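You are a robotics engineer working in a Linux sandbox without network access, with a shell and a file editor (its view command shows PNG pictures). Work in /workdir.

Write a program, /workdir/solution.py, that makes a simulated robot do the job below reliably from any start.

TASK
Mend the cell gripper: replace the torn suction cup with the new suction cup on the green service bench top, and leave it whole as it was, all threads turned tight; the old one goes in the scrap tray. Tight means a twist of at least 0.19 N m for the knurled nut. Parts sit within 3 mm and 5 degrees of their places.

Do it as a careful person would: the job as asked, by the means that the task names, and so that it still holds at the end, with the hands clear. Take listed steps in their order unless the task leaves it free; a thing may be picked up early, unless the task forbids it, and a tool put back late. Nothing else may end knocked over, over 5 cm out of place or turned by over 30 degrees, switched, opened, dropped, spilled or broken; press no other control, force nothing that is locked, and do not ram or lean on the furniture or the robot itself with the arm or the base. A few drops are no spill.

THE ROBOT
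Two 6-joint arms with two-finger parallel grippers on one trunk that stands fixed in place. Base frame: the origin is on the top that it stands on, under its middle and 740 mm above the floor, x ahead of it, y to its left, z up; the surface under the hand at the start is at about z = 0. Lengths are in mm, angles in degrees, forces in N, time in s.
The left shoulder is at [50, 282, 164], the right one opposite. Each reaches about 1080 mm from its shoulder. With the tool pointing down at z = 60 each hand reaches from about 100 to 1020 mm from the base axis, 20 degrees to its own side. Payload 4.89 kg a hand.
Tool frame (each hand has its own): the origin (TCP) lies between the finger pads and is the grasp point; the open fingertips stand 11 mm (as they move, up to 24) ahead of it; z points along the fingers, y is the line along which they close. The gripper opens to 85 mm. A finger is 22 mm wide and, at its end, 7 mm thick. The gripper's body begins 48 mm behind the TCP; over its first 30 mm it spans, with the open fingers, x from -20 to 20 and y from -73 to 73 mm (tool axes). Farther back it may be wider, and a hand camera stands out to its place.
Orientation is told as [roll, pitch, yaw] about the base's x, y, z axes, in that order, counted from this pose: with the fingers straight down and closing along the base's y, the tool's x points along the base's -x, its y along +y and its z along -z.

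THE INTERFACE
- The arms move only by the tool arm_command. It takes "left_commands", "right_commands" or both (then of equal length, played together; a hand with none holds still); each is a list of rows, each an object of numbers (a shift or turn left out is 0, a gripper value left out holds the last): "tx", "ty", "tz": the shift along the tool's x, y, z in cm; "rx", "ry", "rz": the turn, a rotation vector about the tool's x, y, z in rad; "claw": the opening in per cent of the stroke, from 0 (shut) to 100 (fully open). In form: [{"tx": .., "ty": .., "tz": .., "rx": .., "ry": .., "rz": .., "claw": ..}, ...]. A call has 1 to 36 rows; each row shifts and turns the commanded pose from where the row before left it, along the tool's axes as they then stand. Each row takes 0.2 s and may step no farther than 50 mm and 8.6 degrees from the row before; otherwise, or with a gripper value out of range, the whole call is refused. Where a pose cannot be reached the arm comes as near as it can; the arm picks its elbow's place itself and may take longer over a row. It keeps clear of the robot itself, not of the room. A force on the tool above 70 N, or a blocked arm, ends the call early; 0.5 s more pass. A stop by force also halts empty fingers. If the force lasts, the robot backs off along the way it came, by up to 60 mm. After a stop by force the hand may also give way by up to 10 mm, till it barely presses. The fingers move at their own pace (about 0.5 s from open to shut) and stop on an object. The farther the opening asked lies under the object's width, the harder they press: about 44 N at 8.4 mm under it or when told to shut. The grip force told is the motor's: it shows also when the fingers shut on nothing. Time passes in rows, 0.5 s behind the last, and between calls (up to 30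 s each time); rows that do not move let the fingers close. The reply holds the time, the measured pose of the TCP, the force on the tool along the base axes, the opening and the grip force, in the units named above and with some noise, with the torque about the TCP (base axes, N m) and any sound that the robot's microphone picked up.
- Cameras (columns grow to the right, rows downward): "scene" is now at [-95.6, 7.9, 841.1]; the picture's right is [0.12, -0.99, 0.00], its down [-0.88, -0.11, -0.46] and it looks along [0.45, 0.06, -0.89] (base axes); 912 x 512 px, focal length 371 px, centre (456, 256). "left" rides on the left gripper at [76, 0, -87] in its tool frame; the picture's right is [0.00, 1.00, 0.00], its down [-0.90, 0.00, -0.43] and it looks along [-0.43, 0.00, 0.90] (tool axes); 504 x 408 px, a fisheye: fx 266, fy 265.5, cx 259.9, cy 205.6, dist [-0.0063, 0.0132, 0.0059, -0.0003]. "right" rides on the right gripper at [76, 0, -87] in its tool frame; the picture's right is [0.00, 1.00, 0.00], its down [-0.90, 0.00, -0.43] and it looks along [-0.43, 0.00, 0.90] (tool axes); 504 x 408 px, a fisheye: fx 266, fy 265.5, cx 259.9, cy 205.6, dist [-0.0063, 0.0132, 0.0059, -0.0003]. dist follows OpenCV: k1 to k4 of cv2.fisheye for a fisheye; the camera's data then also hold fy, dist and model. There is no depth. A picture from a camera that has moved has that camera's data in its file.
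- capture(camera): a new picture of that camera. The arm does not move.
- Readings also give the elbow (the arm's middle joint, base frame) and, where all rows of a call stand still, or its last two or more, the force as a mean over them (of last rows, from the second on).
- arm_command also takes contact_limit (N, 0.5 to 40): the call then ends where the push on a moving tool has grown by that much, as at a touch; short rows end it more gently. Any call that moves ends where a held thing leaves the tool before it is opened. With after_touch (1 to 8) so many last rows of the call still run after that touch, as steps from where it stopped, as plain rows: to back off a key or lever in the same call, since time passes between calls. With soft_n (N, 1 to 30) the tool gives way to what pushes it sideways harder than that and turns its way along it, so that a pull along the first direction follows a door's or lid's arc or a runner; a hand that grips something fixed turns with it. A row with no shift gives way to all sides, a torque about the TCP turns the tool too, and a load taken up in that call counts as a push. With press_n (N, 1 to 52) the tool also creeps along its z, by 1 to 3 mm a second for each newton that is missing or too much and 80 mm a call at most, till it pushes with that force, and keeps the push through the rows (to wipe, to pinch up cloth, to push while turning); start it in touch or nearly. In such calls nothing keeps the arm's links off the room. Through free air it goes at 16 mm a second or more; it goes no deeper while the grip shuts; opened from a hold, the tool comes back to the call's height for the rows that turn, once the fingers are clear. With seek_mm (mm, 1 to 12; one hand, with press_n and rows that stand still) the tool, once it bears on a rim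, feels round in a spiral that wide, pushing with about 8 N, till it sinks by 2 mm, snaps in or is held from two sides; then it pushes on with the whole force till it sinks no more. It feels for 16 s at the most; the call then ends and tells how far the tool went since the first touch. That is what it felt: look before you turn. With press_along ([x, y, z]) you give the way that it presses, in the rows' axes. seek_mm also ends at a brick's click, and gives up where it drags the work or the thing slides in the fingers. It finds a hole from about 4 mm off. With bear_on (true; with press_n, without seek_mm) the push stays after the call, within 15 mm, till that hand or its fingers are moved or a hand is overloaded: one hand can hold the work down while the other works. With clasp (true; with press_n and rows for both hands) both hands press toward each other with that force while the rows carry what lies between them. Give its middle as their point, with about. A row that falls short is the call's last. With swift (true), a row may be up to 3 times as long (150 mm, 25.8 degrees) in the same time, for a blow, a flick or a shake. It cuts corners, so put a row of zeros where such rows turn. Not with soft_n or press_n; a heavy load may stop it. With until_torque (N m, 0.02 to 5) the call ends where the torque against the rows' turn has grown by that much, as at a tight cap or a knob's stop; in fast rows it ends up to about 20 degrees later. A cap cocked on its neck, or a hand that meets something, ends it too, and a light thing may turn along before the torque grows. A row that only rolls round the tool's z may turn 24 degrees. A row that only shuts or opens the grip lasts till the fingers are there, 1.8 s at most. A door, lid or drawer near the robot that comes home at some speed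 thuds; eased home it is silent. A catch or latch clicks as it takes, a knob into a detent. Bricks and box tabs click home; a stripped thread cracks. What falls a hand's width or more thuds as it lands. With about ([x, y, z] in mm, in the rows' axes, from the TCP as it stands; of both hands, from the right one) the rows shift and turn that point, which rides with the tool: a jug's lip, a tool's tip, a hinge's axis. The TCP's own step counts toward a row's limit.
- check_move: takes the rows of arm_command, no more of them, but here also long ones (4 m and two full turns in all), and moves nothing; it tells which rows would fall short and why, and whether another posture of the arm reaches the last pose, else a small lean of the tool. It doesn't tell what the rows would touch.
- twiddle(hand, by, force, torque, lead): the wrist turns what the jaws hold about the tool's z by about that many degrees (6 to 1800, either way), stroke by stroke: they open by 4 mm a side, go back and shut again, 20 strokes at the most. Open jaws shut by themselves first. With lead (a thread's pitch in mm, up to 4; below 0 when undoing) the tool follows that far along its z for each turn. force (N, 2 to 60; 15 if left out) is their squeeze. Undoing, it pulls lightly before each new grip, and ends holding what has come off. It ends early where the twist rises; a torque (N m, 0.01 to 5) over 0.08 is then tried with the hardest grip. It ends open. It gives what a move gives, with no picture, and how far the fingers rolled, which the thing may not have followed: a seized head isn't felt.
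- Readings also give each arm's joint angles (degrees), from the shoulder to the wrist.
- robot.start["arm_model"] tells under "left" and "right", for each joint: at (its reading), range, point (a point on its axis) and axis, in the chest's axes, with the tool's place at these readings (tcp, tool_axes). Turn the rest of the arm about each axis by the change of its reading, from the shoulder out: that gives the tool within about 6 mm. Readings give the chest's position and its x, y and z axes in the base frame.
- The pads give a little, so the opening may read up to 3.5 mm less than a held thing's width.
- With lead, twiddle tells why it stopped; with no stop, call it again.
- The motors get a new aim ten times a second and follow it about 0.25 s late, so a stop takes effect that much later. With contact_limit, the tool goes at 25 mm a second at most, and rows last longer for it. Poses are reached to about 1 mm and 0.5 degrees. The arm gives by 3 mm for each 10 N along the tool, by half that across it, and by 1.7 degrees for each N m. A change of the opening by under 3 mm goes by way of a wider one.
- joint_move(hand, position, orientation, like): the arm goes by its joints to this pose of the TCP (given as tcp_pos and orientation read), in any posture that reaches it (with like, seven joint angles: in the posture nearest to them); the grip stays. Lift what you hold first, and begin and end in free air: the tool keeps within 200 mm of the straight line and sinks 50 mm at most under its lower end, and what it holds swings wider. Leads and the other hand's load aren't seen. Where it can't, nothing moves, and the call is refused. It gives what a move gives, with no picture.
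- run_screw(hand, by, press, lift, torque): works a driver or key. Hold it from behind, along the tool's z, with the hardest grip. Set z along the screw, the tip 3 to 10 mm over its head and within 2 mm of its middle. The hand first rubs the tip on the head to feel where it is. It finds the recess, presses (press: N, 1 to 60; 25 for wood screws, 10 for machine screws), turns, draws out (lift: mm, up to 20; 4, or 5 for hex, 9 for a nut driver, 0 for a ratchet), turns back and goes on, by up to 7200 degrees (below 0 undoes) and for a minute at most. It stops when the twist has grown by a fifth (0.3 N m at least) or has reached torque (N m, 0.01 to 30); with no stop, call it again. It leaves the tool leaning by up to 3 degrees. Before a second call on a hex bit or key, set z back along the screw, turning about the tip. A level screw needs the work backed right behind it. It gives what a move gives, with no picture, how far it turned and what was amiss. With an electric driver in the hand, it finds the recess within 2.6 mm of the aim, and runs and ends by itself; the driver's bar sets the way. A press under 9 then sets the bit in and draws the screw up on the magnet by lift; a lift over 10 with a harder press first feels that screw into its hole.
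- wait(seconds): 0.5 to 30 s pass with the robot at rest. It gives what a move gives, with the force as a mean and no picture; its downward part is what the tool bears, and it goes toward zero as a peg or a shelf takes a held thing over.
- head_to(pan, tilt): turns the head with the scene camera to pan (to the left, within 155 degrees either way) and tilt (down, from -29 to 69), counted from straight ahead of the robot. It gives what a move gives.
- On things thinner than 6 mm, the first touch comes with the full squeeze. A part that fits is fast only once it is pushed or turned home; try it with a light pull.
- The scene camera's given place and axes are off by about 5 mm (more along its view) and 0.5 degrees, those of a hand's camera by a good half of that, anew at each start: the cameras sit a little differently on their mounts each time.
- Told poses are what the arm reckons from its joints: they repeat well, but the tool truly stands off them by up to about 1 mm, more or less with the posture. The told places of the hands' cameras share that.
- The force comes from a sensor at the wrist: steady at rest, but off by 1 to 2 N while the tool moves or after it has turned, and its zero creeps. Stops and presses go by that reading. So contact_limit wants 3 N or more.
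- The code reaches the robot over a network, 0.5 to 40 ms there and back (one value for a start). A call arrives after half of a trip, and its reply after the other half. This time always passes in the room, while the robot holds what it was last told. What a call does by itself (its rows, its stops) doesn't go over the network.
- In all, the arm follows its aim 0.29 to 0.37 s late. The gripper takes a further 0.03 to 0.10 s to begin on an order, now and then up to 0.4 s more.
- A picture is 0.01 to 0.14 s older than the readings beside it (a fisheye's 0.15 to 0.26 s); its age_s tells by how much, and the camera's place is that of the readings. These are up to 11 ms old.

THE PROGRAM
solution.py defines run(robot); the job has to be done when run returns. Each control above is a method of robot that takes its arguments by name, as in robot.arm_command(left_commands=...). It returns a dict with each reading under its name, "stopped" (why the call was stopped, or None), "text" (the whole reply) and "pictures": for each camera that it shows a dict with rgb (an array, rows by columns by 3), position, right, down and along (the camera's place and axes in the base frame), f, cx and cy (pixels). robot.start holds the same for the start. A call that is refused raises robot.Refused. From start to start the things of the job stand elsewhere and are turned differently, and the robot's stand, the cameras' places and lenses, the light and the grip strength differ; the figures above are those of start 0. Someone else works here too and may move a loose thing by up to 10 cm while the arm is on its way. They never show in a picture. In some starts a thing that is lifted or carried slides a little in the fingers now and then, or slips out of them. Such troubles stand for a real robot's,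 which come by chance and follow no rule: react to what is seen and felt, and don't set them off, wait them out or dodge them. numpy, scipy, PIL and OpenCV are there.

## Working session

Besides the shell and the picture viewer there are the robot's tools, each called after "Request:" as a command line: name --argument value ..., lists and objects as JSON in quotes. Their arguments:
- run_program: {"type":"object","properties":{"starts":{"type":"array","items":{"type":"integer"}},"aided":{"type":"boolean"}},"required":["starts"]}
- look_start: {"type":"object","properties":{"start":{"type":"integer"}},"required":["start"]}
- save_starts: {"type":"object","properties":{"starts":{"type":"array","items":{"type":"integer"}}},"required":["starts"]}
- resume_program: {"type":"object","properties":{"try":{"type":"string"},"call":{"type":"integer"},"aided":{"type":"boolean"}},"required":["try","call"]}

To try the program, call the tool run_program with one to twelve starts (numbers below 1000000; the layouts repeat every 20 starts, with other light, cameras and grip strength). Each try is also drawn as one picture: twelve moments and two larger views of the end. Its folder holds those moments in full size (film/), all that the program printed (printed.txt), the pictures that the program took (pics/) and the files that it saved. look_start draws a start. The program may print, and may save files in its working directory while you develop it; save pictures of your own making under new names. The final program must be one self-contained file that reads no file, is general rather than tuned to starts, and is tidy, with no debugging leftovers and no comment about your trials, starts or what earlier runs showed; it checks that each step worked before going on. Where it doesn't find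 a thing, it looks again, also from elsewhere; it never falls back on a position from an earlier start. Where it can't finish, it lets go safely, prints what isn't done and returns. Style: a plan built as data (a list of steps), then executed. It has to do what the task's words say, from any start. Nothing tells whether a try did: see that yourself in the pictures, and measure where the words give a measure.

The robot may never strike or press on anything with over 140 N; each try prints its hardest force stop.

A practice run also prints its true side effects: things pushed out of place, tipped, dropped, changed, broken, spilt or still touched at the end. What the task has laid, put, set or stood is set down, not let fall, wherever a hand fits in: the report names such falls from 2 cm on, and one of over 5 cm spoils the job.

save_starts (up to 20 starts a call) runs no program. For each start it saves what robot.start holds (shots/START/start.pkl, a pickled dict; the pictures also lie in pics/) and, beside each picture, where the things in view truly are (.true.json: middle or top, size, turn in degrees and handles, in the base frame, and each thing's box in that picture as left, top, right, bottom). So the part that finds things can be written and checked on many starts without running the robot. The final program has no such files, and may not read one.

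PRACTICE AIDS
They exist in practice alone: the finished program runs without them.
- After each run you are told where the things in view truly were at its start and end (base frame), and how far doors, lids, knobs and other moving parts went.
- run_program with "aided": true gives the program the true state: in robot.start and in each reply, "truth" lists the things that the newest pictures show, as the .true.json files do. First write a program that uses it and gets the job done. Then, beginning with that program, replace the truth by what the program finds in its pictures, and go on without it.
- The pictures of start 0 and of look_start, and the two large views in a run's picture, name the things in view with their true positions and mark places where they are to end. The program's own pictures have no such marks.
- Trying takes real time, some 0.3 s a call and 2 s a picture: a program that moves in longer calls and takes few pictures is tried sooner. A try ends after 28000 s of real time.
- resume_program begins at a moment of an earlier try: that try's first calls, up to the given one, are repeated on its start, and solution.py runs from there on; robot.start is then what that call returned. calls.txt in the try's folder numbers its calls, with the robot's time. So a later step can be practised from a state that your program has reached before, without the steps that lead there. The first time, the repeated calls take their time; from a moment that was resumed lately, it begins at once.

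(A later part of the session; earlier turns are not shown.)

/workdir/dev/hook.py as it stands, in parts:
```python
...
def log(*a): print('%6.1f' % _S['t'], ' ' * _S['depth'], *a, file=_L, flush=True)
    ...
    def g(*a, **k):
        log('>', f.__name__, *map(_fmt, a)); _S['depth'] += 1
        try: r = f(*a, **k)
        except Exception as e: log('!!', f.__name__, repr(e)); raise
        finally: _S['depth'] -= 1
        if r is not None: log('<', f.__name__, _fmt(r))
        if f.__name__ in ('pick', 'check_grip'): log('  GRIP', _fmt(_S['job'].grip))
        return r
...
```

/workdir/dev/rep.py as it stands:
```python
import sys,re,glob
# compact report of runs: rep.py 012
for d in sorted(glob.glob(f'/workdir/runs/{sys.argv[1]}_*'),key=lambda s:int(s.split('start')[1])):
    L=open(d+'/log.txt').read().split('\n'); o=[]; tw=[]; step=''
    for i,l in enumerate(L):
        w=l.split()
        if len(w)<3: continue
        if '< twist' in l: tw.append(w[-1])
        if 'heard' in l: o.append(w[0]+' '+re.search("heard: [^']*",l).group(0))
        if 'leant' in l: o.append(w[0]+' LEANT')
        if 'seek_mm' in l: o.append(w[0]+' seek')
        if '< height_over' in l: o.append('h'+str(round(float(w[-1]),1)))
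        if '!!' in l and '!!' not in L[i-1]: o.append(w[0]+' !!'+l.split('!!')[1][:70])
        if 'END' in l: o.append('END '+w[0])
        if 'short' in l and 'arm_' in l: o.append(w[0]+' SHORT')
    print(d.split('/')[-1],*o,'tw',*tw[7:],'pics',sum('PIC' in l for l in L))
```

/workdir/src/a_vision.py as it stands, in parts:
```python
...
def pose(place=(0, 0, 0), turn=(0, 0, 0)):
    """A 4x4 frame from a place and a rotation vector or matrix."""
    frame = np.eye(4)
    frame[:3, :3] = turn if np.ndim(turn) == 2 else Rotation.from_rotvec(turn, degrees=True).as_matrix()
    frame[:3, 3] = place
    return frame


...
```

Request:
run_program --starts '[4,15,12,1,2,5,6,8,9,10,11,17]' --aided true

```text
start 4: the program ran to its end; ended at 457 s after 304 calls; force stops 0; side effects: none; picture: runs/012_start4/film.png
truly, at the start (base frame, mm): suction cup middle [368.0, 59.0, 90.0], turned -90.0 degrees; suction cup middle [368.0, 80.0, 90.0], turned -90.0 degrees; suction cup middle [282.0, 74.0, 26.0], turned 27.0 degrees; suction cup middle [368.0, -37.0, 90.0], turned -90.0 degrees; retaining plate middle [368.0, 21.0, 98.0], turned -90.0 degrees; knurled nut middle [368.0, 21.0, 115.0], turned -90.0 degrees; torn suction cup middle [368.0, -17.0, 90.0], turned -90.0 degrees; grip scrap top [326.0, -102.0, 4.0], turned 180.0 degrees; scrap tray middle [326.0, -102.0, 18.0], turned 180.0 degrees
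truly, at the end (base frame, mm): suction cup middle [368.0, 59.0, 90.0], turned -90.0 degrees; suction cup middle [368.0, 79.0, 90.0], turned -90.0 degrees; suction cup middle [368.0, -17.0, 90.0], turned 58.0 degrees; suction cup middle [368.0, -38.0, 90.0], turned -90.0 degrees; retaining plate middle [368.0, 22.0, 98.0], turned -90.0 degrees; knurled nut middle [368.0, 21.0, 115.0], turned -111.0 degrees; torn suction cup middle [327.0, -103.0, 30.0], turned -100.0 degrees; grip scrap top [326.0, -102.0, 4.0], turned 180.0 degrees; scrap tray middle [326.0, -102.0, 18.0], turned 180.0 degrees
The cell gripper is mended.

start 15: the program ran to its end; ended at 567 s after 420 calls; force stops 0; side effects: none; picture: runs/012_start15/film.png
truly, at the start (base frame, mm): suction cup middle [268.0, 59.0, 90.0], turned -90.0 degrees; suction cup middle [268.0, 80.0, 90.0], turned -90.0 degrees; suction cup middle [165.0, -38.0, 26.0], turned -149.0 degrees; suction cup middle [268.0, -37.0, 90.0], turned -90.0 degrees; retaining plate middle [268.0, 21.0, 98.0], turned -90.0 degrees; knurled nut middle [268.0, 21.0, 115.0], turned -90.0 degrees; torn suction cup middle [268.0, -17.0, 90.0], turned -90.0 degrees; grip scrap top [253.0, -129.0, 4.0], turned 4.0 degrees
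truly, at the end (base frame, mm): suction cup middle [268.0, 59.0, 90.0], turned -90.0 degrees; suction cup middle [268.0, 79.0, 90.0], turned -90.0 degrees; suction cup middle [269.0, -17.0, 90.0], turned 161.0 degrees; suction cup middle [268.0, -38.0, 90.0], turned -90.0 degrees; retaining plate middle [269.0, 22.0, 98.0], turned -90.0 degrees; knurled nut middle [268.0, 21.0, 115.0], turned -67.0 degrees; torn suction cup middle [254.0, -130.0, 30.0], turned -96.0 degrees; grip scrap top [253.0, -129.0, 4.0], turned 4.0 degrees; scrap tray middle [253.0, -129.0, 18.0], turned 4.0 degrees
The cell gripper is mended.

start 12: the program ran to its end; ended at 500 s after 343 calls; force stops 0; side effects: none; picture: runs/012_start12/film.png
truly, at the start (base frame, mm): suction cup middle [268.0, 9.0, 90.0], turned -90.0 degrees; suction cup middle [268.0, 30.0, 90.0], turned -90.0 degrees; suction cup middle [369.0, 40.0, 26.0], turned 92.0 degrees; suction cup middle [268.0, -87.0, 90.0], turned -90.0 degrees; retaining plate middle [268.0, -29.0, 98.0], turned -90.0 degrees; knurled nut middle [268.0, -29.0, 115.0], turned -90.0 degrees; torn suction cup middle [268.0, -67.0, 90.0], turned -90.0 degrees; grip scrap top [268.0, -219.0, 4.0], turned -90.0 degrees; scrap tray middle [268.0, -219.0, 18.0], turned -90.0 degrees
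truly, at the end (base frame, mm): suction cup middle [268.0, 9.0, 90.0], turned -90.0 degrees; suction cup middle [268.0, 30.0, 90.0], turned -90.0 degrees; suction cup middle [268.0, -67.0, 90.0], turned 121.0 degrees; suction cup middle [268.0, -87.0, 90.0], turned -90.0 degrees; retaining plate middle [269.0, -29.0, 98.0], turned -90.0 degrees; knurled nut middle [268.0, -29.0, 115.0], turned -105.0 degrees; torn suction cup middle [270.0, -220.0, 30.0], turned -130.0 degrees; grip scrap top [268.0, -219.0, 4.0], turned -90.0 degrees; scrap tray middle [268.0, -219.0, 18.0], turned -90.0 degrees
put the retaining plate back: the plate is no longer where it was seen
The cell gripper is mended.

start 1: the program ran to its end; ended at 449 s after 303 calls; force stops 0; side effects: none; picture: runs/012_start1/film.png
truly, at the start (base frame, mm): suction cup middle [318.0, 9.0, 90.0], turned -90.0 degrees; suction cup middle [318.0, 30.0, 90.0], turned -90.0 degrees; suction cup middle [419.0, 74.0, 26.0], turned 137.0 degrees; suction cup middle [318.0, -87.0, 90.0], turned -90.0 degrees; retaining plate middle [318.0, -29.0, 98.0], turned -90.0 degrees; knurled nut middle [318.0, -29.0, 115.0], turned -90.0 degrees; torn suction cup middle [318.0, -67.0, 90.0], turned -90.0 degrees; grip scrap top [358.0, -178.0, 4.0], turned 106.0 degrees; scrap tray middle [358.0, -178.0, 18.0], turned 106.0 degrees
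truly, at the end (base frame, mm): suction cup middle [318.0, 9.0, 90.0], turned -90.0 degrees; suction cup middle [318.0, 29.0, 90.0], turned -90.0 degrees; suction cup middle [318.0, -68.0, 90.0], turned 106.0 degrees; suction cup middle [318.0, -88.0, 90.0], turned -90.0 degrees; retaining plate middle [318.0, -29.0, 98.0], turned -90.0 degrees; knurled nut middle [318.0, -29.0, 115.0], turned -115.0 degrees; torn suction cup middle [359.0, -178.0, 30.0], turned -95.0 degrees; grip scrap top [358.0, -178.0, 4.0], turned 106.0 degrees; scrap tray middle [358.0, -178.0, 18.0], turned 106.0 degrees
The cell gripper is mended.

start 2: the program ran to its end; ended at 517 s after 344 calls; force stops 0; side effects: none; picture: runs/012_start2/film.png
truly, at the start (base frame, mm): suction cup middle [268.0, 9.0, 90.0], turned -90.0 degrees; suction cup middle [268.0, 30.0, 90.0], turned -90.0 degrees; suction cup middle [306.0, 134.0, 26.0], turned 30.0 degrees; suction cup middle [268.0, -87.0, 90.0], turned -90.0 degrees; retaining plate middle [268.0, -29.0, 98.0], turned -90.0 degrees; knurled nut middle [268.0, -29.0, 115.0], turned -90.0 degrees; torn suction cup middle [268.0, -67.0, 90.0], turned -90.0 degrees; grip scrap top [267.0, -185.0, 4.0], turned 17.0 degrees; scrap tray middle [267.0, -185.0, 18.0], turned 17.0 degrees
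truly, at the end (base frame, mm): suction cup middle [268.0, 9.0, 90.0], turned -90.0 degrees; suction cup middle [268.0, 30.0, 90.0], turned -90.0 degrees; suction cup middle [269.0, -67.0, 90.0], turned -53.0 degrees; suction cup middle [268.0, -87.0, 90.0], turned -90.0 degrees; retaining plate middle [268.0, -30.0, 98.0], turned -90.0 degrees; knurled nut middle [268.0, -29.0, 115.0], turned -124.0 degrees; torn suction cup middle [268.0, -185.0, 30.0], turned -103.0 degrees; grip scrap top [267.0, -185.0, 4.0], turned 17.0 degrees; scrap tray middle [267.0, -185.0, 18.0], turned 17.0 degrees
The cell gripper is mended.

start 5: the program ran to its end; ended at 579 s after 418 calls; force stops 0; side effects: none; picture: runs/012_start5/film.png
truly, at the start (base frame, mm): suction cup middle [368.0, 59.0, 90.0], turned -90.0 degrees; suction cup middle [368.0, 80.0, 90.0], turned -90.0 degrees; suction cup middle [218.0, 79.0, 26.0], turned -66.0 degrees; suction cup middle [368.0, -37.0, 90.0], turned -90.0 degrees; retaining plate middle [368.0, 21.0, 98.0], turned -90.0 degrees; knurled nut middle [368.0, 21.0, 115.0], turned -90.0 degrees; torn suction cup middle [368.0, -17.0, 90.0], turned -90.0 degrees; grip scrap top [317.0, -115.0, 4.0], turned 153.0 degrees
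truly, at the end (base frame, mm): suction cup middle [368.0, 59.0, 90.0], turned -90.0 degrees; suction cup middle [368.0, 79.0, 90.0], turned -90.0 degrees; suction cup middle [368.0, -17.0, 90.0], turned -14.0 degrees; suction cup middle [368.0, -37.0, 90.0], turned -90.0 degrees; retaining plate middle [368.0, 21.0, 98.0], turned -90.0 degrees; knurled nut middle [368.0, 21.0, 115.0], turned -111.0 degrees; torn suction cup middle [318.0, -116.0, 30.0], turned -107.0 degrees; grip scrap top [317.0, -115.0, 4.0], turned 153.0 degrees; scrap tray middle [317.0, -115.0, 18.0], turned 153.0 degrees
The cell gripper is mended.

start 6: the program ran to its end; ended at 496 s after 352 calls; force stops 0; side effects: none; picture: runs/012_start6/film.png
truly, at the start (base frame, mm): suction cup middle [318.0, 59.0, 90.0], turned -90.0 degrees; suction cup middle [318.0, 80.0, 90.0], turned -90.0 degrees; suction cup middle [254.0, 25.0, 26.0], turned -126.0 degrees; suction cup middle [318.0, -37.0, 90.0], turned -90.0 degrees; retaining plate middle [318.0, 21.0, 98.0], turned -90.0 degrees; knurled nut middle [318.0, 21.0, 115.0], turned -90.0 degrees; torn suction cup middle [318.0, -17.0, 90.0], turned -90.0 degrees; grip scrap top [308.0, -126.0, 4.0], turned -14.0 degrees; scrap tray middle [308.0, -126.0, 18.0], turned -14.0 degrees
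truly, at the end (base frame, mm): suction cup middle [318.0, 59.0, 90.0], turned -90.0 degrees; suction cup middle [319.0, 80.0, 90.0], turned -90.0 degrees; suction cup middle [318.0, -17.0, 90.0], turned -67.0 degrees; suction cup middle [318.0, -38.0, 90.0], turned -90.0 degrees; retaining plate middle [319.0, 21.0, 98.0], turned -91.0 degrees; knurled nut middle [318.0, 21.0, 115.0], turned -130.0 degrees; torn suction cup middle [309.0, -127.0, 30.0], turned -94.0 degrees; grip scrap top [308.0, -126.0, 4.0], turned -14.0 degrees; scrap tray middle [308.0, -126.0, 18.0], turned -14.0 degrees
The cell gripper is mended.

start 8: the program ran to its end; ended at 445 s after 304 calls; force stops 0; side effects: none; picture: runs/012_start8/film.png
truly, at the start (base frame, mm): suction cup middle [418.0, 59.0, 90.0], turned -90.0 degrees; suction cup middle [418.0, 80.0, 90.0], turned -90.0 degrees; suction cup middle [341.0, 24.0, 26.0], turned -46.0 degrees; suction cup middle [418.0, -37.0, 90.0], turned -90.0 degrees; retaining plate middle [418.0, 21.0, 98.0], turned -90.0 degrees; knurled nut middle [418.0, 21.0, 115.0], turned -90.0 degrees; torn suction cup middle [418.0, -17.0, 90.0], turned -90.0 degrees; grip scrap top [418.0, -169.0, 4.0], turned -90.0 degrees; scrap tray middle [418.0, -169.0, 18.0], turned -90.0 degrees
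truly, at the end (base frame, mm): suction cup middle [418.0, 59.0, 90.0], turned -90.0 degrees; suction cup middle [418.0, 80.0, 90.0], turned -90.0 degrees; suction cup middle [418.0, -17.0, 90.0], turned -15.0 degrees; suction cup middle [418.0, -37.0, 90.0], turned -90.0 degrees; retaining plate middle [417.0, 22.0, 98.0], turned -90.0 degrees; knurled nut middle [418.0, 21.0, 115.0], turned -105.0 degrees; torn suction cup middle [419.0, -169.0, 30.0], turned -98.0 degrees; grip scrap top [418.0, -169.0, 4.0], turned -90.0 degrees; scrap tray middle [418.0, -169.0, 18.0], turned -90.0 degrees
The cell gripper is mended.

start 9: the program ran to its end; ended at 618 s after 432 calls; force stops 0; side effects: none; picture: runs/012_start9/film.png
truly, at the start (base frame, mm): suction cup middle [418.0, 59.0, 90.0], turned -90.0 degrees; suction cup middle [418.0, 80.0, 90.0], turned -90.0 degrees; suction cup middle [510.0, 65.0, 26.0], turned 90.0 degrees; suction cup middle [418.0, -37.0, 90.0], turned -90.0 degrees; retaining plate middle [418.0, 21.0, 98.0], turned -90.0 degrees; knurled nut middle [418.0, 21.0, 115.0], turned -90.0 degrees; torn suction cup middle [418.0, -17.0, 90.0], turned -90.0 degrees; grip scrap top [459.0, -123.0, 4.0], turned 96.0 degrees; scrap tray middle [459.0, -123.0, 18.0], turned 96.0 degrees
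truly, at the end (base frame, mm): suction cup middle [418.0, 59.0, 90.0], turned -90.0 degrees; suction cup middle [418.0, 80.0, 90.0], turned -90.0 degrees; suction cup middle [418.0, -16.0, 90.0], turned 150.0 degrees; suction cup middle [418.0, -37.0, 90.0], turned -90.0 degrees; retaining plate middle [419.0, 21.0, 98.0], turned -90.0 degrees; knurled nut middle [418.0, 21.0, 115.0], turned -106.0 degrees; torn suction cup middle [460.0, -123.0, 30.0], turned -104.0 degrees; grip scrap top [459.0, -123.0, 4.0], turned 96.0 degrees; scrap tray middle [459.0, -123.0, 18.0], turned 96.0 degrees
set the retaining plate aside: the plate slipped out of the fingers
set the retaining plate aside: the plate slipped out of the fingers
set the retaining plate aside: the plate slipped out of the fingers
put the retaining plate back: the plate is no longer where it was seen
The cell gripper is mended.

start 10: the program ran to its end; ended at 454 s after 318 calls; force stops 0; side effects: none; picture: runs/012_start10/film.png
truly, at the start (base frame, mm): suction cup middle [418.0, 59.0, 90.0], turned -90.0 degrees; suction cup middle [418.0, 80.0, 90.0], turned -90.0 degrees; suction cup middle [278.0, 103.0, 26.0], turned -21.0 degrees; suction cup middle [418.0, -37.0, 90.0], turned -90.0 degrees; retaining plate middle [418.0, 21.0, 98.0], turned -90.0 degrees; knurled nut middle [418.0, 21.0, 115.0], turned -90.0 degrees; torn suction cup middle [418.0, -17.0, 90.0], turned -90.0 degrees; grip scrap top [458.0, -101.0, 4.0], turned -179.0 degrees; battery cell middle [404.0, 511.0, 37.0], turned 107.0 degrees; battery cell middle [404.0, 543.0, 37.0], turned 40.0 degrees; scrap tray middle [458.0, -101.0, 18.0], turned -179.0 degrees; battery cell middle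 [404.0, 575.0, 37.0], turned -27.0 degrees
truly, at the end (base frame, mm): suction cup middle [418.0, 59.0, 90.0], turned -90.0 degrees; suction cup middle [418.0, 79.0, 90.0], turned -90.0 degrees; suction cup middle [418.0, -17.0, 90.0], turned -31.0 degrees; suction cup middle [418.0, -38.0, 90.0], turned -90.0 degrees; retaining plate middle [418.0, 20.0, 98.0], turned -90.0 degrees; knurled nut middle [418.0, 21.0, 115.0], turned -112.0 degrees; torn suction cup middle [459.0, -101.0, 30.0], turned -99.0 degrees; grip scrap top [458.0, -101.0, 4.0], turned -179.0 degrees; scrap tray middle [458.0, -101.0, 18.0], turned -179.0 degrees
The cell gripper is mended.

start 11: the program ran to its end; ended at 454 s after 310 calls; force stops 0; side effects: none; picture: runs/012_start11/film.png
truly, at the start (base frame, mm): suction cup middle [418.0, 59.0, 90.0], turned -90.0 degrees; suction cup middle [418.0, 80.0, 90.0], turned -90.0 degrees; suction cup middle [316.0, -41.0, 26.0], turned 140.0 degrees; suction cup middle [418.0, -37.0, 90.0], turned -90.0 degrees; retaining plate middle [418.0, 21.0, 98.0], turned -90.0 degrees; knurled nut middle [418.0, 21.0, 115.0], turned -90.0 degrees; torn suction cup middle [418.0, -17.0, 90.0], turned -90.0 degrees; grip scrap top [418.0, -169.0, 4.0], turned -90.0 degrees; scrap tray middle [418.0, -169.0, 18.0], turned -90.0 degrees; battery cell middle [404.0, 511.0, 37.0], turned 107.0 degrees
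truly, at the end (base frame, mm): suction cup middle [418.0, 59.0, 90.0], turned -90.0 degrees; suction cup middle [418.0, 80.0, 90.0], turned -90.0 degrees; suction cup middle [418.0, -16.0, 90.0], turned 161.0 degrees; suction cup middle [418.0, -37.0, 90.0], turned -90.0 degrees; retaining plate middle [418.0, 21.0, 98.0], turned -90.0 degrees; knurled nut middle [418.0, 21.0, 115.0], turned -88.0 degrees; torn suction cup middle [419.0, -169.0, 30.0], turned -110.0 degrees; grip scrap top [418.0, -169.0, 4.0], turned -90.0 degrees; scrap tray middle [418.0, -169.0, 18.0], turned -90.0 degrees
The cell gripper is mended.

start 17: the program ran to its end; ended at 484 s after 310 calls; force stops 0; side effects: none; picture: runs/012_start17/film.png
truly, at the start (base frame, mm): suction cup middle [318.0, 59.0, 90.0], turned -90.0 degrees; suction cup middle [318.0, 80.0, 90.0], turned -90.0 degrees; suction cup middle [234.0, 156.0, 26.0], turned 115.0 degrees; suction cup middle [318.0, -37.0, 90.0], turned -90.0 degrees; retaining plate middle [318.0, 21.0, 98.0], turned -90.0 degrees; knurled nut middle [318.0, 21.0, 115.0], turned -90.0 degrees; torn suction cup middle [318.0, -17.0, 90.0], turned -90.0 degrees; grip scrap top [318.0, -169.0, 4.0], turned -90.0 degrees; scrap tray middle [318.0, -169.0, 18.0], turned -90.0 degrees
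truly, at the end (base frame, mm): suction cup middle [318.0, 59.0, 90.0], turned -90.0 degrees; suction cup middle [318.0, 79.0, 90.0], turned -90.0 degrees; suction cup middle [318.0, -17.0, 90.0], turned 175.0 degrees; suction cup middle [318.0, -38.0, 90.0], turned -90.0 degrees; retaining plate middle [318.0, 21.0, 98.0], turned -90.0 degrees; knurled nut middle [318.0, 21.0, 115.0], turned -112.0 degrees; torn suction cup middle [320.0, -170.0, 30.0], turned -97.0 degrees; grip scrap top [318.0, -169.0, 4.0], turned -90.0 degrees; scrap tray middle [318.0, -169.0, 18.0], turned -90.0 degrees
The cell gripper is mended.
```

```bash
cd /workdir; sed -i "s/if '< height_over' in l:/if '< height_over' in l and abs(float(w[-1]))>1:/" dev/rep.py; python3 dev/rep.py 012 | cut -c1-520; cat > dev/lg.sh <<'E'
#!/bin/bash
# lg.sh run t0 t1 [grep]
awk -v a=$2 -v b=$3 '$1>=a && $1<=b' /workdir/runs/$1/log.txt | grep -E "${4:-.}" | grep -v -E "^ *[0-9.]+ +(wait|> height|< check_grip|< look_pair)" | sed -E "s/ +/ /g; s/, /,/g; s/'contact_limit'/cl/; s/; the commanded pose.*//; s/\(left hand\)//; s/arm_ l/a/; s/the force on the tool changed by as much as was asked/touch/" | cut -c1-${W:-190}
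E
chmod +x dev/lg.sh
```

```text
012_start1 END 449.3 tw 0.22 0.25 0.31 pics 26
012_start2 h4.2 276.4 seek h3.8 END 517.1 tw 0.01 0.02 0.02 0.02 0.01 0.05 0.14 0.21 0.32 pics 26
012_start4 END 456.9 tw 0.14 0.22 0.37 pics 26
012_start5 h-1.1 h4.4 310.1 seek h3.9 END 579.3 tw 0.03 0.03 0.04 0.03 0.03 0.03 0.02 0.01 0.03 0.02 0.07 0.12 0.2 0.35 pics 38
012_start6 h17.2 299.3 seek END 495.6 tw 0.27 0.15 0.15 0.11 0.1 0.08 0.08 0.1 0.08 0.09 0.05 0.47 pics 26
012_start8 h-1.8 h4.0 h35.0 300.8 seek END 444.8 tw 0.17 0.27 0.3 pics 26
012_start9 186.3 heard: thud 186.3 !! stand_aside Setback('the plate slipped out of the fingers') 216.7 heard: thud 216.7 !! stand_aside Setback('the plate slipped out of the fingers') 243.5 !! carry Setback('the plate slipped out of the fingers') 394.6 !! pick Setback('the plate is no longer where it was seen') END 618.2 tw 0.24 0.28 0.14 0.2 0.33 pics 46
012_start10 END 454.0 tw 0.26 0.22 0.39 pics 30
012_start11 h15.6 260.4 seek h8.8 343.5 seek END 454.1 tw 0.18 0.22 0.27 0.24 pics 26
012_start12 291.9 !! pick Setback('the plate is no longer where it was seen') END 499.7 tw 0.15 0.29 pics 35
012_start15 END 567.3 tw 0.01 0.03 0.01 0.03 0.02 0.03 0.03 0.01 0 0.02 0.03 0.03 0 0.1 0.17 0.27 0.34 pics 34
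012_start17 END 484.4 tw 0.07 0.18 0.25 0.32 pics 26
```

```bash
cd /workdir; dev/lg.sh 012_start9 172 280 "arm_|PIC|GRIP|!!" | sed -E 's/(suct|torn|knur|scra) \[[^;]*;? ?//g; s/ \[[^]]*\] \[[^]]*\] \[[^]]*\] ([0-9.]+ [0-9.-]+)/ \1/' | grep -v -E " (8[45]|4[34])\.[0-9] -?0\.[0-9] $"; echo; dev/lg.sh 012_start9 380 395 "PIC|fit|spot" | sed -E 's/(suct|torn|knur|scra) \[[^;]*;? ?//g' | tail -4;  dev/lg.sh 012_start12 280 292 "PIC|fit|spot" | sed -E 's/(suct|torn|knur|scra) \[[^;]*;? ?//g'| tail -4
```

```text
 174.8 a 1 [417.6,21.1,117.4] 32.0 34.8 
 177.9 a 12 {cl: 15} [417.7,21.0,161.7] 32.0 34.7 
 177.9 GRIP <[ 0. 0.1 29.4] tilt 179.8 yaw -179.9>
 179.2 a 2 [417.7,21.0,189.6] 32.0 34.5 
 181.7 a 9 [575.5,-3.7,190.1] 32.0 34.7 
 182.8 a 2 [576.6,-3.7,165.2] 32.0 34.2 
 186.3 a 6 {cl: 10} [576.0,-3.6,97.4] 0.0 28.4 ['heard: thud','stopped in row 5 : the held thing left the tool
 186.3 !! stand_aside Setback('the plate slipped out of the fingers')
 186.3 !! set_aside Setback('the plate slipped out of the fingers')
 187.6 a 3 [576.0,-3.6,190.1] 0.0 28.2 
 192.1 PIC v013 reta [576,-3,10] t0 y-90.0; 
 194.3 PIC v014 reta [576,-3,10] t0 y-90.0; 
 204.7 PIC v015 reta [576,-3,10] t0 y-90.0; 
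 209.2 a 1 [575.4,-2.7,28.8] 32.0 34.8 
 210.3 a 2 {cl: 15} [575.5,-2.7,36.6] 32.0 35.3 
 210.3 GRIP <[ 0.4 0. 28.8] tilt 179.8 yaw -179.9>
 212.7 a 8 [576.3,-1.9,190.5] 32.0 35.3 
 213.6 a 1 [576.2,-4.3,190.2] 32.0 34.9 
 214.7 a 2 [575.7,-2.9,165.3] 32.0 35.1 
 216.7 a 6 {cl: 10} [575.8,-3.4,136.8] 0.0 28.7 ['heard: thud','stopped in row 2 : the held thing left the tool
 216.7 !! stand_aside Setback('the plate slipped out of the fingers')
 216.7 !! set_aside Setback('the plate slipped out of the fingers')
 217.8 a 2 [575.7,-3.5,190.1] 0.0 28.3 
 222.3 PIC v016 reta [576,-4,10] t0 y-90.0; 
 224.4 PIC v017 reta [576,-4,10] t0 y-90.0; 
 234.8 PIC v018 reta [576,-4,10] t0 y-90.0; 
 240.0 a 1 [575.0,-4.4,29.6] 32.0 34.5 
 241.1 a 2 {cl: 15} [574.8,-4.4,37.2] 32.0 34.0 
 241.1 GRIP <[-0.4 -0.1 29.7] tilt 179.9 yaw 179.8>
 243.5 a 8 [575.2,-3.6,168.8] 0.0 25.1 ['stopped in row 8 : the held thing left the tool
 243.5 !! carry Setback('the plate slipped out of the fingers')
 243.5 !! stand_aside Setback('the plate slipped out of the fingers')
 243.5 !! set_aside Setback('the plate slipped out of the fingers')
 244.4 a 1 [574.8,-3.2,189.3] 0.0 25.8 
 248.9 PIC v019 reta [576,-4,10] t0 y-91.0; 
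 251.0 PIC v020 reta [576,-4,10] t0 y-91.0; 
 261.6 PIC v021 reta [576,-4,10] t0 y-91.0; 
 266.8 a 1 [574.7,-3.2,29.3] 32.0 34.9 
 267.9 a 2 {cl: 15} [575.8,-2.7,37.4] 32.0 35.1 
 267.9 GRIP <[ 0.2 -0.3 29.4] tilt 179.6 yaw 180.0>
 270.3 a 8 [575.3,-3.7,189.7] 32.0 34.6 
 271.2 a 1 [575.3,-3.9,190.4] 32.0 34.8 
 272.3 a 2 [576.3,-3.7,164.6] 32.0 35.2 
 277.8 a 6 {cl: 10} [575.1,-3.1,54.6] 32.0 34.1 
 278.8 PIC v022 reta [575,-3,35] t0 y-90.0; 
 278.8 GRIP <[ 0.3 0.1 29.4] tilt 179.6 yaw -179.9>

 384.1 fit 2 (3,3,0.2,0,0,3) (<[575.3 -3.6 0. ] tilt 0.0 yaw 89.9>,0.938)
 384.1 < spot <[575.3 -3.6 0. ] tilt 0.0 yaw 89.9>
 394.6 PIC v034 reta [607,72,10] t0 y-88.0; 
 394.6 fit 1 (2,2,0,0,0,1) (<[575.3 -3.6 0. ] tilt 0.0 yaw 89.9>,0)
 281.4 fit 2 (3,3,0.2,0,0,3) (<[432.4 -27.7 0. ] tilt 0.0 yaw 89.7>,0.851)
 281.4 < spot <[432.4 -27.7 0. ] tilt 0.0 yaw 89.7>
 291.9 PIC v021 reta [446,-105,10] t0 y-89.0; 
 291.9 fit 1 (2,2,0,0,0,1) (<[432.2 -26.4 0. ] tilt 0.0 yaw 89.8>,0.0206)
```

```bash
cd /workdir; cat > dev/tw.py <<'E'
import sys,re
for d in sys.argv[1:]:
    L=open(f'/workdir/runs/{d}/log.txt').read(); L=L[L.index('> tighten'):].split('\n'); o=[]; cur=[]
    for l in L:
        if 'arm_' in l:
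            v=[eval(x) for x in re.findall(r'\[[-0-9., ]+\]',l)[:4]]; gap,f=map(float,re.search(r'\] ([0-9.]+) ([-0-9.]+)',l).groups())
            if gap<30: cur.append('%d%s:%.2f'%(v[1][2],'S' if 'stopped' in l else '',v[3][2])); g=(gap,f,v[0][2])
        if '< twist' in l: o.append(' '.join(cur)+' =%s g%.1f z%.1f'%(l.split()[-1],g[0],g[2])); cur=[]
    print(d,g[1]); print(' | '.join(o[4:]))
E
python3 dev/tw.py 012_start6 012_start15 012_start9
```

```text
012_start6 47.7
99:0.00 179:-0.37 173:-0.44 =0.03 g25.8 z136.8 | 99:0.01 179:-0.40 173:-0.40 =0.01 g25.2 z136.7 | 99:0.00 178:-0.39 172:-0.41 =0.02 g25.8 z136.2 | 99:-0.03 179:0.02 173:-0.10 =0.27 g25.8 z135.6 | -30:-0.21 -50:-0.12 =0.15 g25.2 z135.4 | -31:-0.28 -50:-0.12 =0.15 g25.2 z135.3 | -30:-0.11 -50:-0.15 =0.11 g25.2 z135.2 | -30:-0.22 -50:-0.17 =0.1 g25.2 z135.3 | -30:-0.16 -50:-0.18 =0.08 g25.2 z135.1 | -30:-0.18 -50:-0.18 =0.08 g25.2 z135.1 | -30:-0.12 -50:-0.18 =0.1 g25.2 z134.8 | -30:-0.15 -50:-0.20 =0.08 g25.2 z134.7 | -30:-0.10 -50:-0.18 =0.09 g25.5 z135.7 | -30:-0.12 -50:-0.22 =0.05 g25.5 z134.6 | 99:-0.02 96S:-0.33 92:0.48 =0.47 g25.2 z134.7
012_start15 34.7
94:0.00 2S:0.09 -3:0.16 =0.01 g26.0 z140.0 | 94:0.01 -15S:0.12 -21:0.17 =0.02 g26.0 z139.7 | 94:-0.01 -15S:0.11 -21:0.18 =0.01 g26.0 z139.2 | 95:-0.01 0S:0.12 -6:0.16 =0.01 g26.0 z139.0 | 94:0.03 -18S:0.13 -24:0.18 =0.03 g25.7 z138.4 | 94:0.00 -20S:0.12 -26:0.15 =0.01 g25.7 z138.1 | 95:-0.03 -2S:0.08 -8:0.17 =0.03 g25.7 z138.5 | 94:0.02 -7S:0.10 -13:0.17 =0.02 g25.7 z138.1 | 94:0.02 -9S:0.12 -15:0.18 =0.03 g25.7 z137.6 | 95:-0.03 -3S:0.11 -9:0.18 =0.03 g26.0 z137.3 | 94:0.00 0S:0.12 -6:0.16 =0.01 g25.1 z136.4 | 94:-0.01 3S:0.11 -2:0.13 =0 g26.0 z137.1 | 94:0.03 -23S:0.17 -29:0.17 =0.02 g26.0 z136.4 | 95:-0.01 -1S:0.10 -7:0.15 =0.03 g25.7 z135.8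 | 95:-0.01 -15S:0.10 -21:0.16 =0.03 g25.1 z135.3 | 94:0.00 -5S:0.09 -11:0.16 =0 g25.1 z135.8 | 94:-0.01 70S:-0.05 65:0.15 =0.1 g26.0 z135.8 | -35:0.16 -54:0.38 =0.17 g25.1 z135.8 | -35:0.20 -54:0.48 =0.27 g25.7 z134.7 | -35:0.21 -54:0.57 =0.34 g25.1 z135.9
012_start9 34.7
106:0.00 -173:-0.09 180:-0.08 =0.03 g26.0 z137.3 | 106:0.00 -173:-0.08 -179:-0.08 =0.02 g25.2 z136.7 | 106:0.00 -173:-0.08 -179:-0.06 =0.02 g26.0 z135.5 | 106:0.00 -94S:-0.32 -99:0.14 =0.24 g25.2 z135.5 | -23:-0.02 -42:0.22 =0.28 g25.2 z135.3 | -23:-0.08 -43:0.07 =0.14 g25.2 z135.1 | -23:-0.07 -43:0.14 =0.2 g26.0 z135.2 | -23:-0.01 -42:0.27 =0.33 g26.0 z135.1
```

```bash
cd /workdir; wc -l src/*.py dev/*; cat src/c_hand.py; cat dev/mk.sh dev/hook.py
```

```text
  306 src/a_vision.py
   95 src/b_parts.py
  201 src/c_hand.py
  516 src/d_job.py
   65 dev/base.py
   11 dev/crop.py
   17 dev/e1.py
   24 dev/e2.py
    9 dev/e3.py
   12 dev/e4.py
   36 dev/e5.py
   88 dev/e6.py
   29 dev/e7.py
   13 dev/e8.py
   38 dev/e9.py
    9 dev/ed.py
   57 dev/hook.py
    3 dev/lg.sh
   10 dev/lib.py
    5 dev/mk.sh
    6 dev/models.py
   14 dev/ov.py
   16 dev/rep.py
   14 dev/sheet.py
   41 dev/t_dims.py
   29 dev/t_fix.py
   25 dev/t_hand.py
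    9 dev/tw.py
 1698 total


# ---------------------------------------------------------------- the robot's hand

DOWN = np.diag([-1.0, 1.0, -1.0])
MAX_ROWS = 36
TRAVEL_HEIGHT = 190.0
TOUCH = 6.0


class Setback(Exception):
    """A step did not work out, but may on another attempt."""


def upright(place, yaw):
    """The tool's pose with the fingers straight down."""
    return pose(place, yaw * Z) @ pose(turn=DOWN)


def fingertip(gap):
    """How far the fingertips stand ahead of the TCP."""
    return np.sqrt(57.15 ** 2 - (gap / 2 - 5.5) ** 2) - 32.56


def finger_boxes(gap):
    """What the hand's camera cannot see past, in the tool's frame."""
    tip = fingertip(gap)
    boxes = [Box("plain", (-25, 25), (-75, 75), (-110, -48))]
    for side in (-1, 1):
        boxes.append(Box("plain", (-12, 12), sorted((side * (gap / 2 - 0.5), side * (gap / 2 + 12))), (tip - 40, tip + 1)))
        boxes.append(Box("plain", (-21, 21), sorted((side * min(gap / 2, 12), side * 78)), (-60, tip - 33)))
    return boxes


def hand_balls(gap):
    """The hand as balls (x, y, z, radius) in the tool's frame."""
    tip, pad = fingertip(gap), gap / 2
    half = [(x, pad + 3.5, tip - back, 3.5) for x in (-8, 0, 8) for back in (3.5, 12, 20, 30)]
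    half += [(x, y, z, r) for x in (-7, 7) for y, z, r in (
        (pad + 10, tip - 42, 8), (pad + 25, tip - 52, 8), (pad / 2 + 42, -55, 10), (15, -48, 13))]
    half += [(0, 55, -75, 16), (76, 12, -97, 25)]
    body = [(0, 0, -100, 42), (0, 0, -150, 45), (0, 0, -200, 55), (0, 0, -250, 65), (50, 0, -120, 25)]
    return np.vstack([half, np.array(half) * [1, -1, 1, 1], body])


class Hand:
    def __init__(self, robot, side):
        self.robot, self.side, self.reply = robot, side, robot.start
        self.mount = np.eye(4)
        self.load = None
        self.screens = []
        model = robot.start["arm_model"][side]
        self.base = np.array(model["point"][0]) + robot.start["chest position"]
        self.shoulder = np.array(model["point"][1]) + robot.start["chest position"]
        self.wrist_offset = -np.dot(model["axis"][1], np.subtract(model["tcp"], model["point"][0]))
        self.tool_length = np.dot(model["tool_axes"][2], np.subtract(model["tcp"], model["point"][5]))

    def reading(self, name):
        return np.array(self.reply[f"{self.side}_{name}"], float)

    @property
    def tool(self):
        turn = Rotation.from_euler("xyz", self.reading("orientation"), degrees=True).as_matrix()
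        return pose(self.reading("tcp_pos"), turn @ DOWN)

    @property
    def gap(self):
        return float(self.reading("finger_gap"))

    @property
    def twist(self):
        return float(self.reading("ft_torque")[2])

    def outward(self, place):
        """The way that the arm points, as seen from above, when its wrist is over this place."""
        reach = (place - self.base)[:2]
        return heading(reach) + np.degrees(np.arcsin(np.clip(self.wrist_offset / np.linalg.norm(reach), -1, 1)))

    def wrist(self, tool):
        """How far the last joint stands from the middle of its range at this pose."""
        link = np.cross(tool[:3, 2], bearing(self.outward(moved(tool, -self.tool_length * Z)) + 90))
        return heading(-link @ tool[:3, :3])

    def upright(self, place, wrist):
        return upright(place, self.outward(place) + wrist)

    def send(self, rows, **options):
        """Plays the rows and tells whether all of them ran."""
        for first in range(0, len(rows), MAX_ROWS):
            self.reply = self.robot.arm_command(**{f"{self.side}_commands": rows[first:first + MAX_ROWS]}, **options)
            self.check_load()
            if self.reply["stopped"]:
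                return False
        return True

    def check_load(self):
        if self.load and self.gap < 5:
            part, self.load = self.load, None
            part.frame = pose(self.tool[:3, 3] * (1, 1, 0))
            raise Setback(f"the {part.name} slipped out of the fingers")

    def rows(self, target, step):
        change = inverse(self.tool) @ target
        turn = Rotation.from_matrix(change[:3, :3]).as_rotvec()
        count = int(max(np.linalg.norm(change[:3, 3]) / step, np.degrees(np.linalg.norm(turn)) / 8)) + 1
        shifts = [Rotation.from_rotvec(-turn * n / count).apply(change[:3, 3]) / count / 10 for n in range(count)]
        return [dict(zip(("tx", "ty", "tz", "rx", "ry", "rz"), map(float, [*shift, *turn / count]))) for shift in shifts]

    def glide(self, target, step=None):
        """A straight move through free air."""
        step = step or (20 if self.load else 45)
        for _ in range(2):
            if not self.send(self.rows(target, step)):
                raise Setback(f"the arm was stopped: {self.reply['stopped']}")
            if np.linalg.norm(self.tool[:3, 3] - target[:3, 3]) < 4:
                return
        raise Setback("the arm fell short of its aim")

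    def feel(self, target, step=3.0, limit=TOUCH):
        """A straight move that ends at a touch; tells whether it went all the way."""
        return self.send(self.rows(target, step), contact_limit=limit)

    def spin(self, degrees, rise=0.0, step=23, **options):
        """Turns the upright tool about its own axis, anticlockwise as seen from above."""
        count = int(abs(degrees) / step) + 1
        return self.send([{"rz": float(-np.radians(degrees) / count), "tz": float(-rise / count / 10)}] * count, **options)

    def rise(self, height=TRAVEL_HEIGHT):
        if self.tool[2, 3] < height - 4:
            self.glide(raised(self.tool, height - self.tool[2, 3]))

    def travel(self, target):
        """Goes over everything on the bench to stand above the target, in its attitude."""
        self.rise()
        if angle(self.tool[:3, 2], -Z) > 3:
            self.glide(self.upright(self.tool[:3, 3], self.wrist(self.tool)))
        over = raised(target, max(TRAVEL_HEIGHT - target[2, 3], 0))
        turn = self.wrist(over) - self.wrist(self.tool)
        if abs(turn) > 40:
            self.spin(turn)
        self.glide(over)

    def jaws(self, gap):
        self.send([{"claw": float(gap / 0.85)}])

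    def let_go(self, gap):
        self.load = None
        self.jaws(gap)

    def look(self):
        self.reply = self.robot.wait(seconds=0.5)
        self.check_load()
        picture = self.robot.capture(camera=self.side)["pictures"][self.side]
        return View(picture, self.mount, self.tool, [(self.tool, finger_boxes(self.gap)), *self.screens])


# ---------------------------------------------------------------- the bench

CELL = 4.0
GRID = np.stack(np.meshgrid(np.arange(0, 900, CELL), np.arange(-700, 700, CELL), [0.0], indexing="ij"), -1)[:, :, 0]
CLUTTER_HEIGHT = 26.0


def on_grid(values, points):
    return ndimage.map_coordinates(values, np.moveaxis((points - GRID[0, 0])[..., :2] / CELL, -1, 0),
                                   order=1, mode="nearest")


def distance_to(things, points):
    """From each point to the nearest of these (frame, solids) pairs."""
    distances = [np.full(points.shape[:-1], 1e3)]
    for frame, solids in things:
        local = moved(inverse(frame), points)
        distances += [solid.distance(local) for solid in solids]
    return np.min(distances, axis=0)


class Bench:
    """Where the bench top is bare, and where it ends."""

    def __init__(self, views, known):
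        green = np.zeros(GRID.shape[:2], bool)
        for view in views:
            green |= ndimage.binary_opening(view.sees(GRID) & (likeness(view.colours(GRID), "green") > 0.5))
        labels, _ = ndimage.label(ndimage.binary_opening(green, iterations=3))
        top = labels == np.bincount(labels[labels > 0]).argmax()
        top = cv2.fillConvexPoly(np.zeros(top.shape, np.uint8), cv2.convexHull(cv2.findNonZero(top.astype(np.uint8))), 1)
        self.to_edge = ndimage.distance_transform_edt(top) * CELL
        self.clutter = ndimage.binary_opening(~green & (distance_to(known, GRID + 4 * Z) > 9))
        self.mark([])

    def mark(self, points):
        """Notes that something stands at these points."""
        for point in points:
            self.clutter[tuple(np.rint((point - GRID[0, 0])[:2] / CELL).astype(int))] = True
        self.to_clutter = ndimage.distance_transform_edt(~self.clutter) * CELL

    def distance(self, points):
        """To unknown things, taken as low, and to the bench's edge, beyond which a wall may stand."""
        over = points[..., 2] - CLUTTER_HEIGHT
        return np.minimum(np.hypot(on_grid(self.to_clutter, points), np.maximum(over, 0)), on_grid(self.to_edge, points))
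#!/bin/bash
# mk.sh final | mk.sh [extra dev files]
cd /workdir; cat src/[a-e]_*.py > solution.py
if [ "$1" != final ]; then cat dev/hook.py "$@" >> solution.py; fi
python3 -m py_compile solution.py && wc -l solution.py


# ======================= DEV HOOK (not part of the final program)
import pickle, functools, traceback, time as _time
np.set_printoptions(suppress=True, precision=1, linewidth=250)
_L = open('log.txt', 'w'); _S = dict(n=0, job=None, depth=0, t=0, truth=None)
def log(*a): print('%6.1f' % _S['t'], ' ' * _S['depth'], *a, file=_L, flush=True)
def _fmt(x):
    if isinstance(x, Part): return x.name
    if isinstance(x, np.ndarray) and x.shape == (4, 4): return '<%s tilt %.1f yaw %.1f>' % (x[:3, 3], tilt(x), heading(x[:3, 0]))
    if isinstance(x, (tuple, list)): return '(' + ','.join(map(_fmt, x)) + ')' if len(x) < 7 and not any(isinstance(y, (Box, Rod, View, dict)) for y in x) else '[%d]' % len(x)
    if isinstance(x, (float, np.floating)): return '%.3g' % x
    return str(x)[:30] if not isinstance(x, (Job, View)) and np.size(x) < 4 else '.'
def _wrap(f):
    @functools.wraps(f)
    def g(*a, **k):
        log('>', f.__name__, *map(_fmt, a)); _S['depth'] += 1
        try: r = f(*a, **k)
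        except Exception as e: log('!!', f.__name__, repr(e)); raise
        finally: _S['depth'] -= 1
        if r is not None: log('<', f.__name__, _fmt(r))
        if f.__name__ in ('pick', 'check_grip'): log('  GRIP', _fmt(_S['job'].grip))
        return r
    return g
for _n in 'look_pair spot locate pick check_grip carry lower height_over release stand_aside twist_on_letting_go'.split():
    if hasattr(Job, _n): setattr(Job, _n, _wrap(getattr(Job, _n)))
PLAN = [(t, _wrap(f), *a) for t, f, *a in PLAN]
_fit = fit
def fit(shape, guess, views, slack, *a, **k):
    r = _fit(shape, guess, views, slack, *a, **k); log('fit', len(views), _fmt(slack), _fmt(r)); return r
_init = Job.__init__
def _i(s, r): _init(s, r); _S['job'] = s
Job.__init__ = _i
class _Robot:
    def __init__(s, r): s.r = r; s.start = r.start; s.Refused = r.Refused
    def __getattr__(s, name):
        def call(**k):
            if 'inject' in globals(): inject(s.r, name, k)
            l = getattr(s.r, name)(**k); _S['t'] = l.get('time', _S['t']); j = _S['job']
            if name == 'capture':
                h = j.hand if k['camera'] != 'right' else j.idle_hand; p = dict(l['pictures'][k['camera']]); _S['n'] += 1; _S['truth'] = l.get('truth')
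                p.update(tcp=h.tool[:3, 3], rpy=h.reading('orientation'), gap=h.gap, truth=l.get('truth'), mount=h.mount, frame=j.frame, grip=j.grip)
                pickle.dump(p, open('v%03d.pkl' % _S['n'], 'wb'))
                T = [o for o in l.get('truth') or [] if 'centre' in o and o['name'][:4] in ('suct','torn','reta','knur','scra') and not (o['name'] == 'suction cup' and j.frame is not None and any(np.linalg.norm(moved(j.frame, (x, 0, 90)) - o['centre']) < 4 for x in j.sound_cups))]
                log('PIC v%03d' % _S['n'], '; '.join('%s %s t%s y%s' % (o['name'][:4], [int(c) for c in o['centre']], o['tilt'], o['yaw']) for o in T))
            else:
                sd = 'right' if 'right_commands' in k or k.get('hand') == 'right' else 'left'
                extra = [x for x in l['text'].split('\n') if not x.startswith(('time', 'left_', 'right_', 'chest', 'head', 'right joints', 'left joints', 'stops so'))]
                log(' ', name[:4], sd[0], len(k.get(sd + '_commands', [])), {a: b for a, b in k.items() if 'comm' not in a} or '', *[l.get(sd + '_' + q) for q in ('tcp_pos', 'orientation', 'force', 'ft_torque', 'finger_gap', 'gripper_force')], extra or '')
            return l
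        return call
_run = run
def run(robot):
    t = _time.process_time()
    try: _run(_Robot(robot))
    except Exception: log(traceback.format_exc()); print(traceback.format_exc()[-600:])
    log('END cpu', _time.process_time() - t)
```

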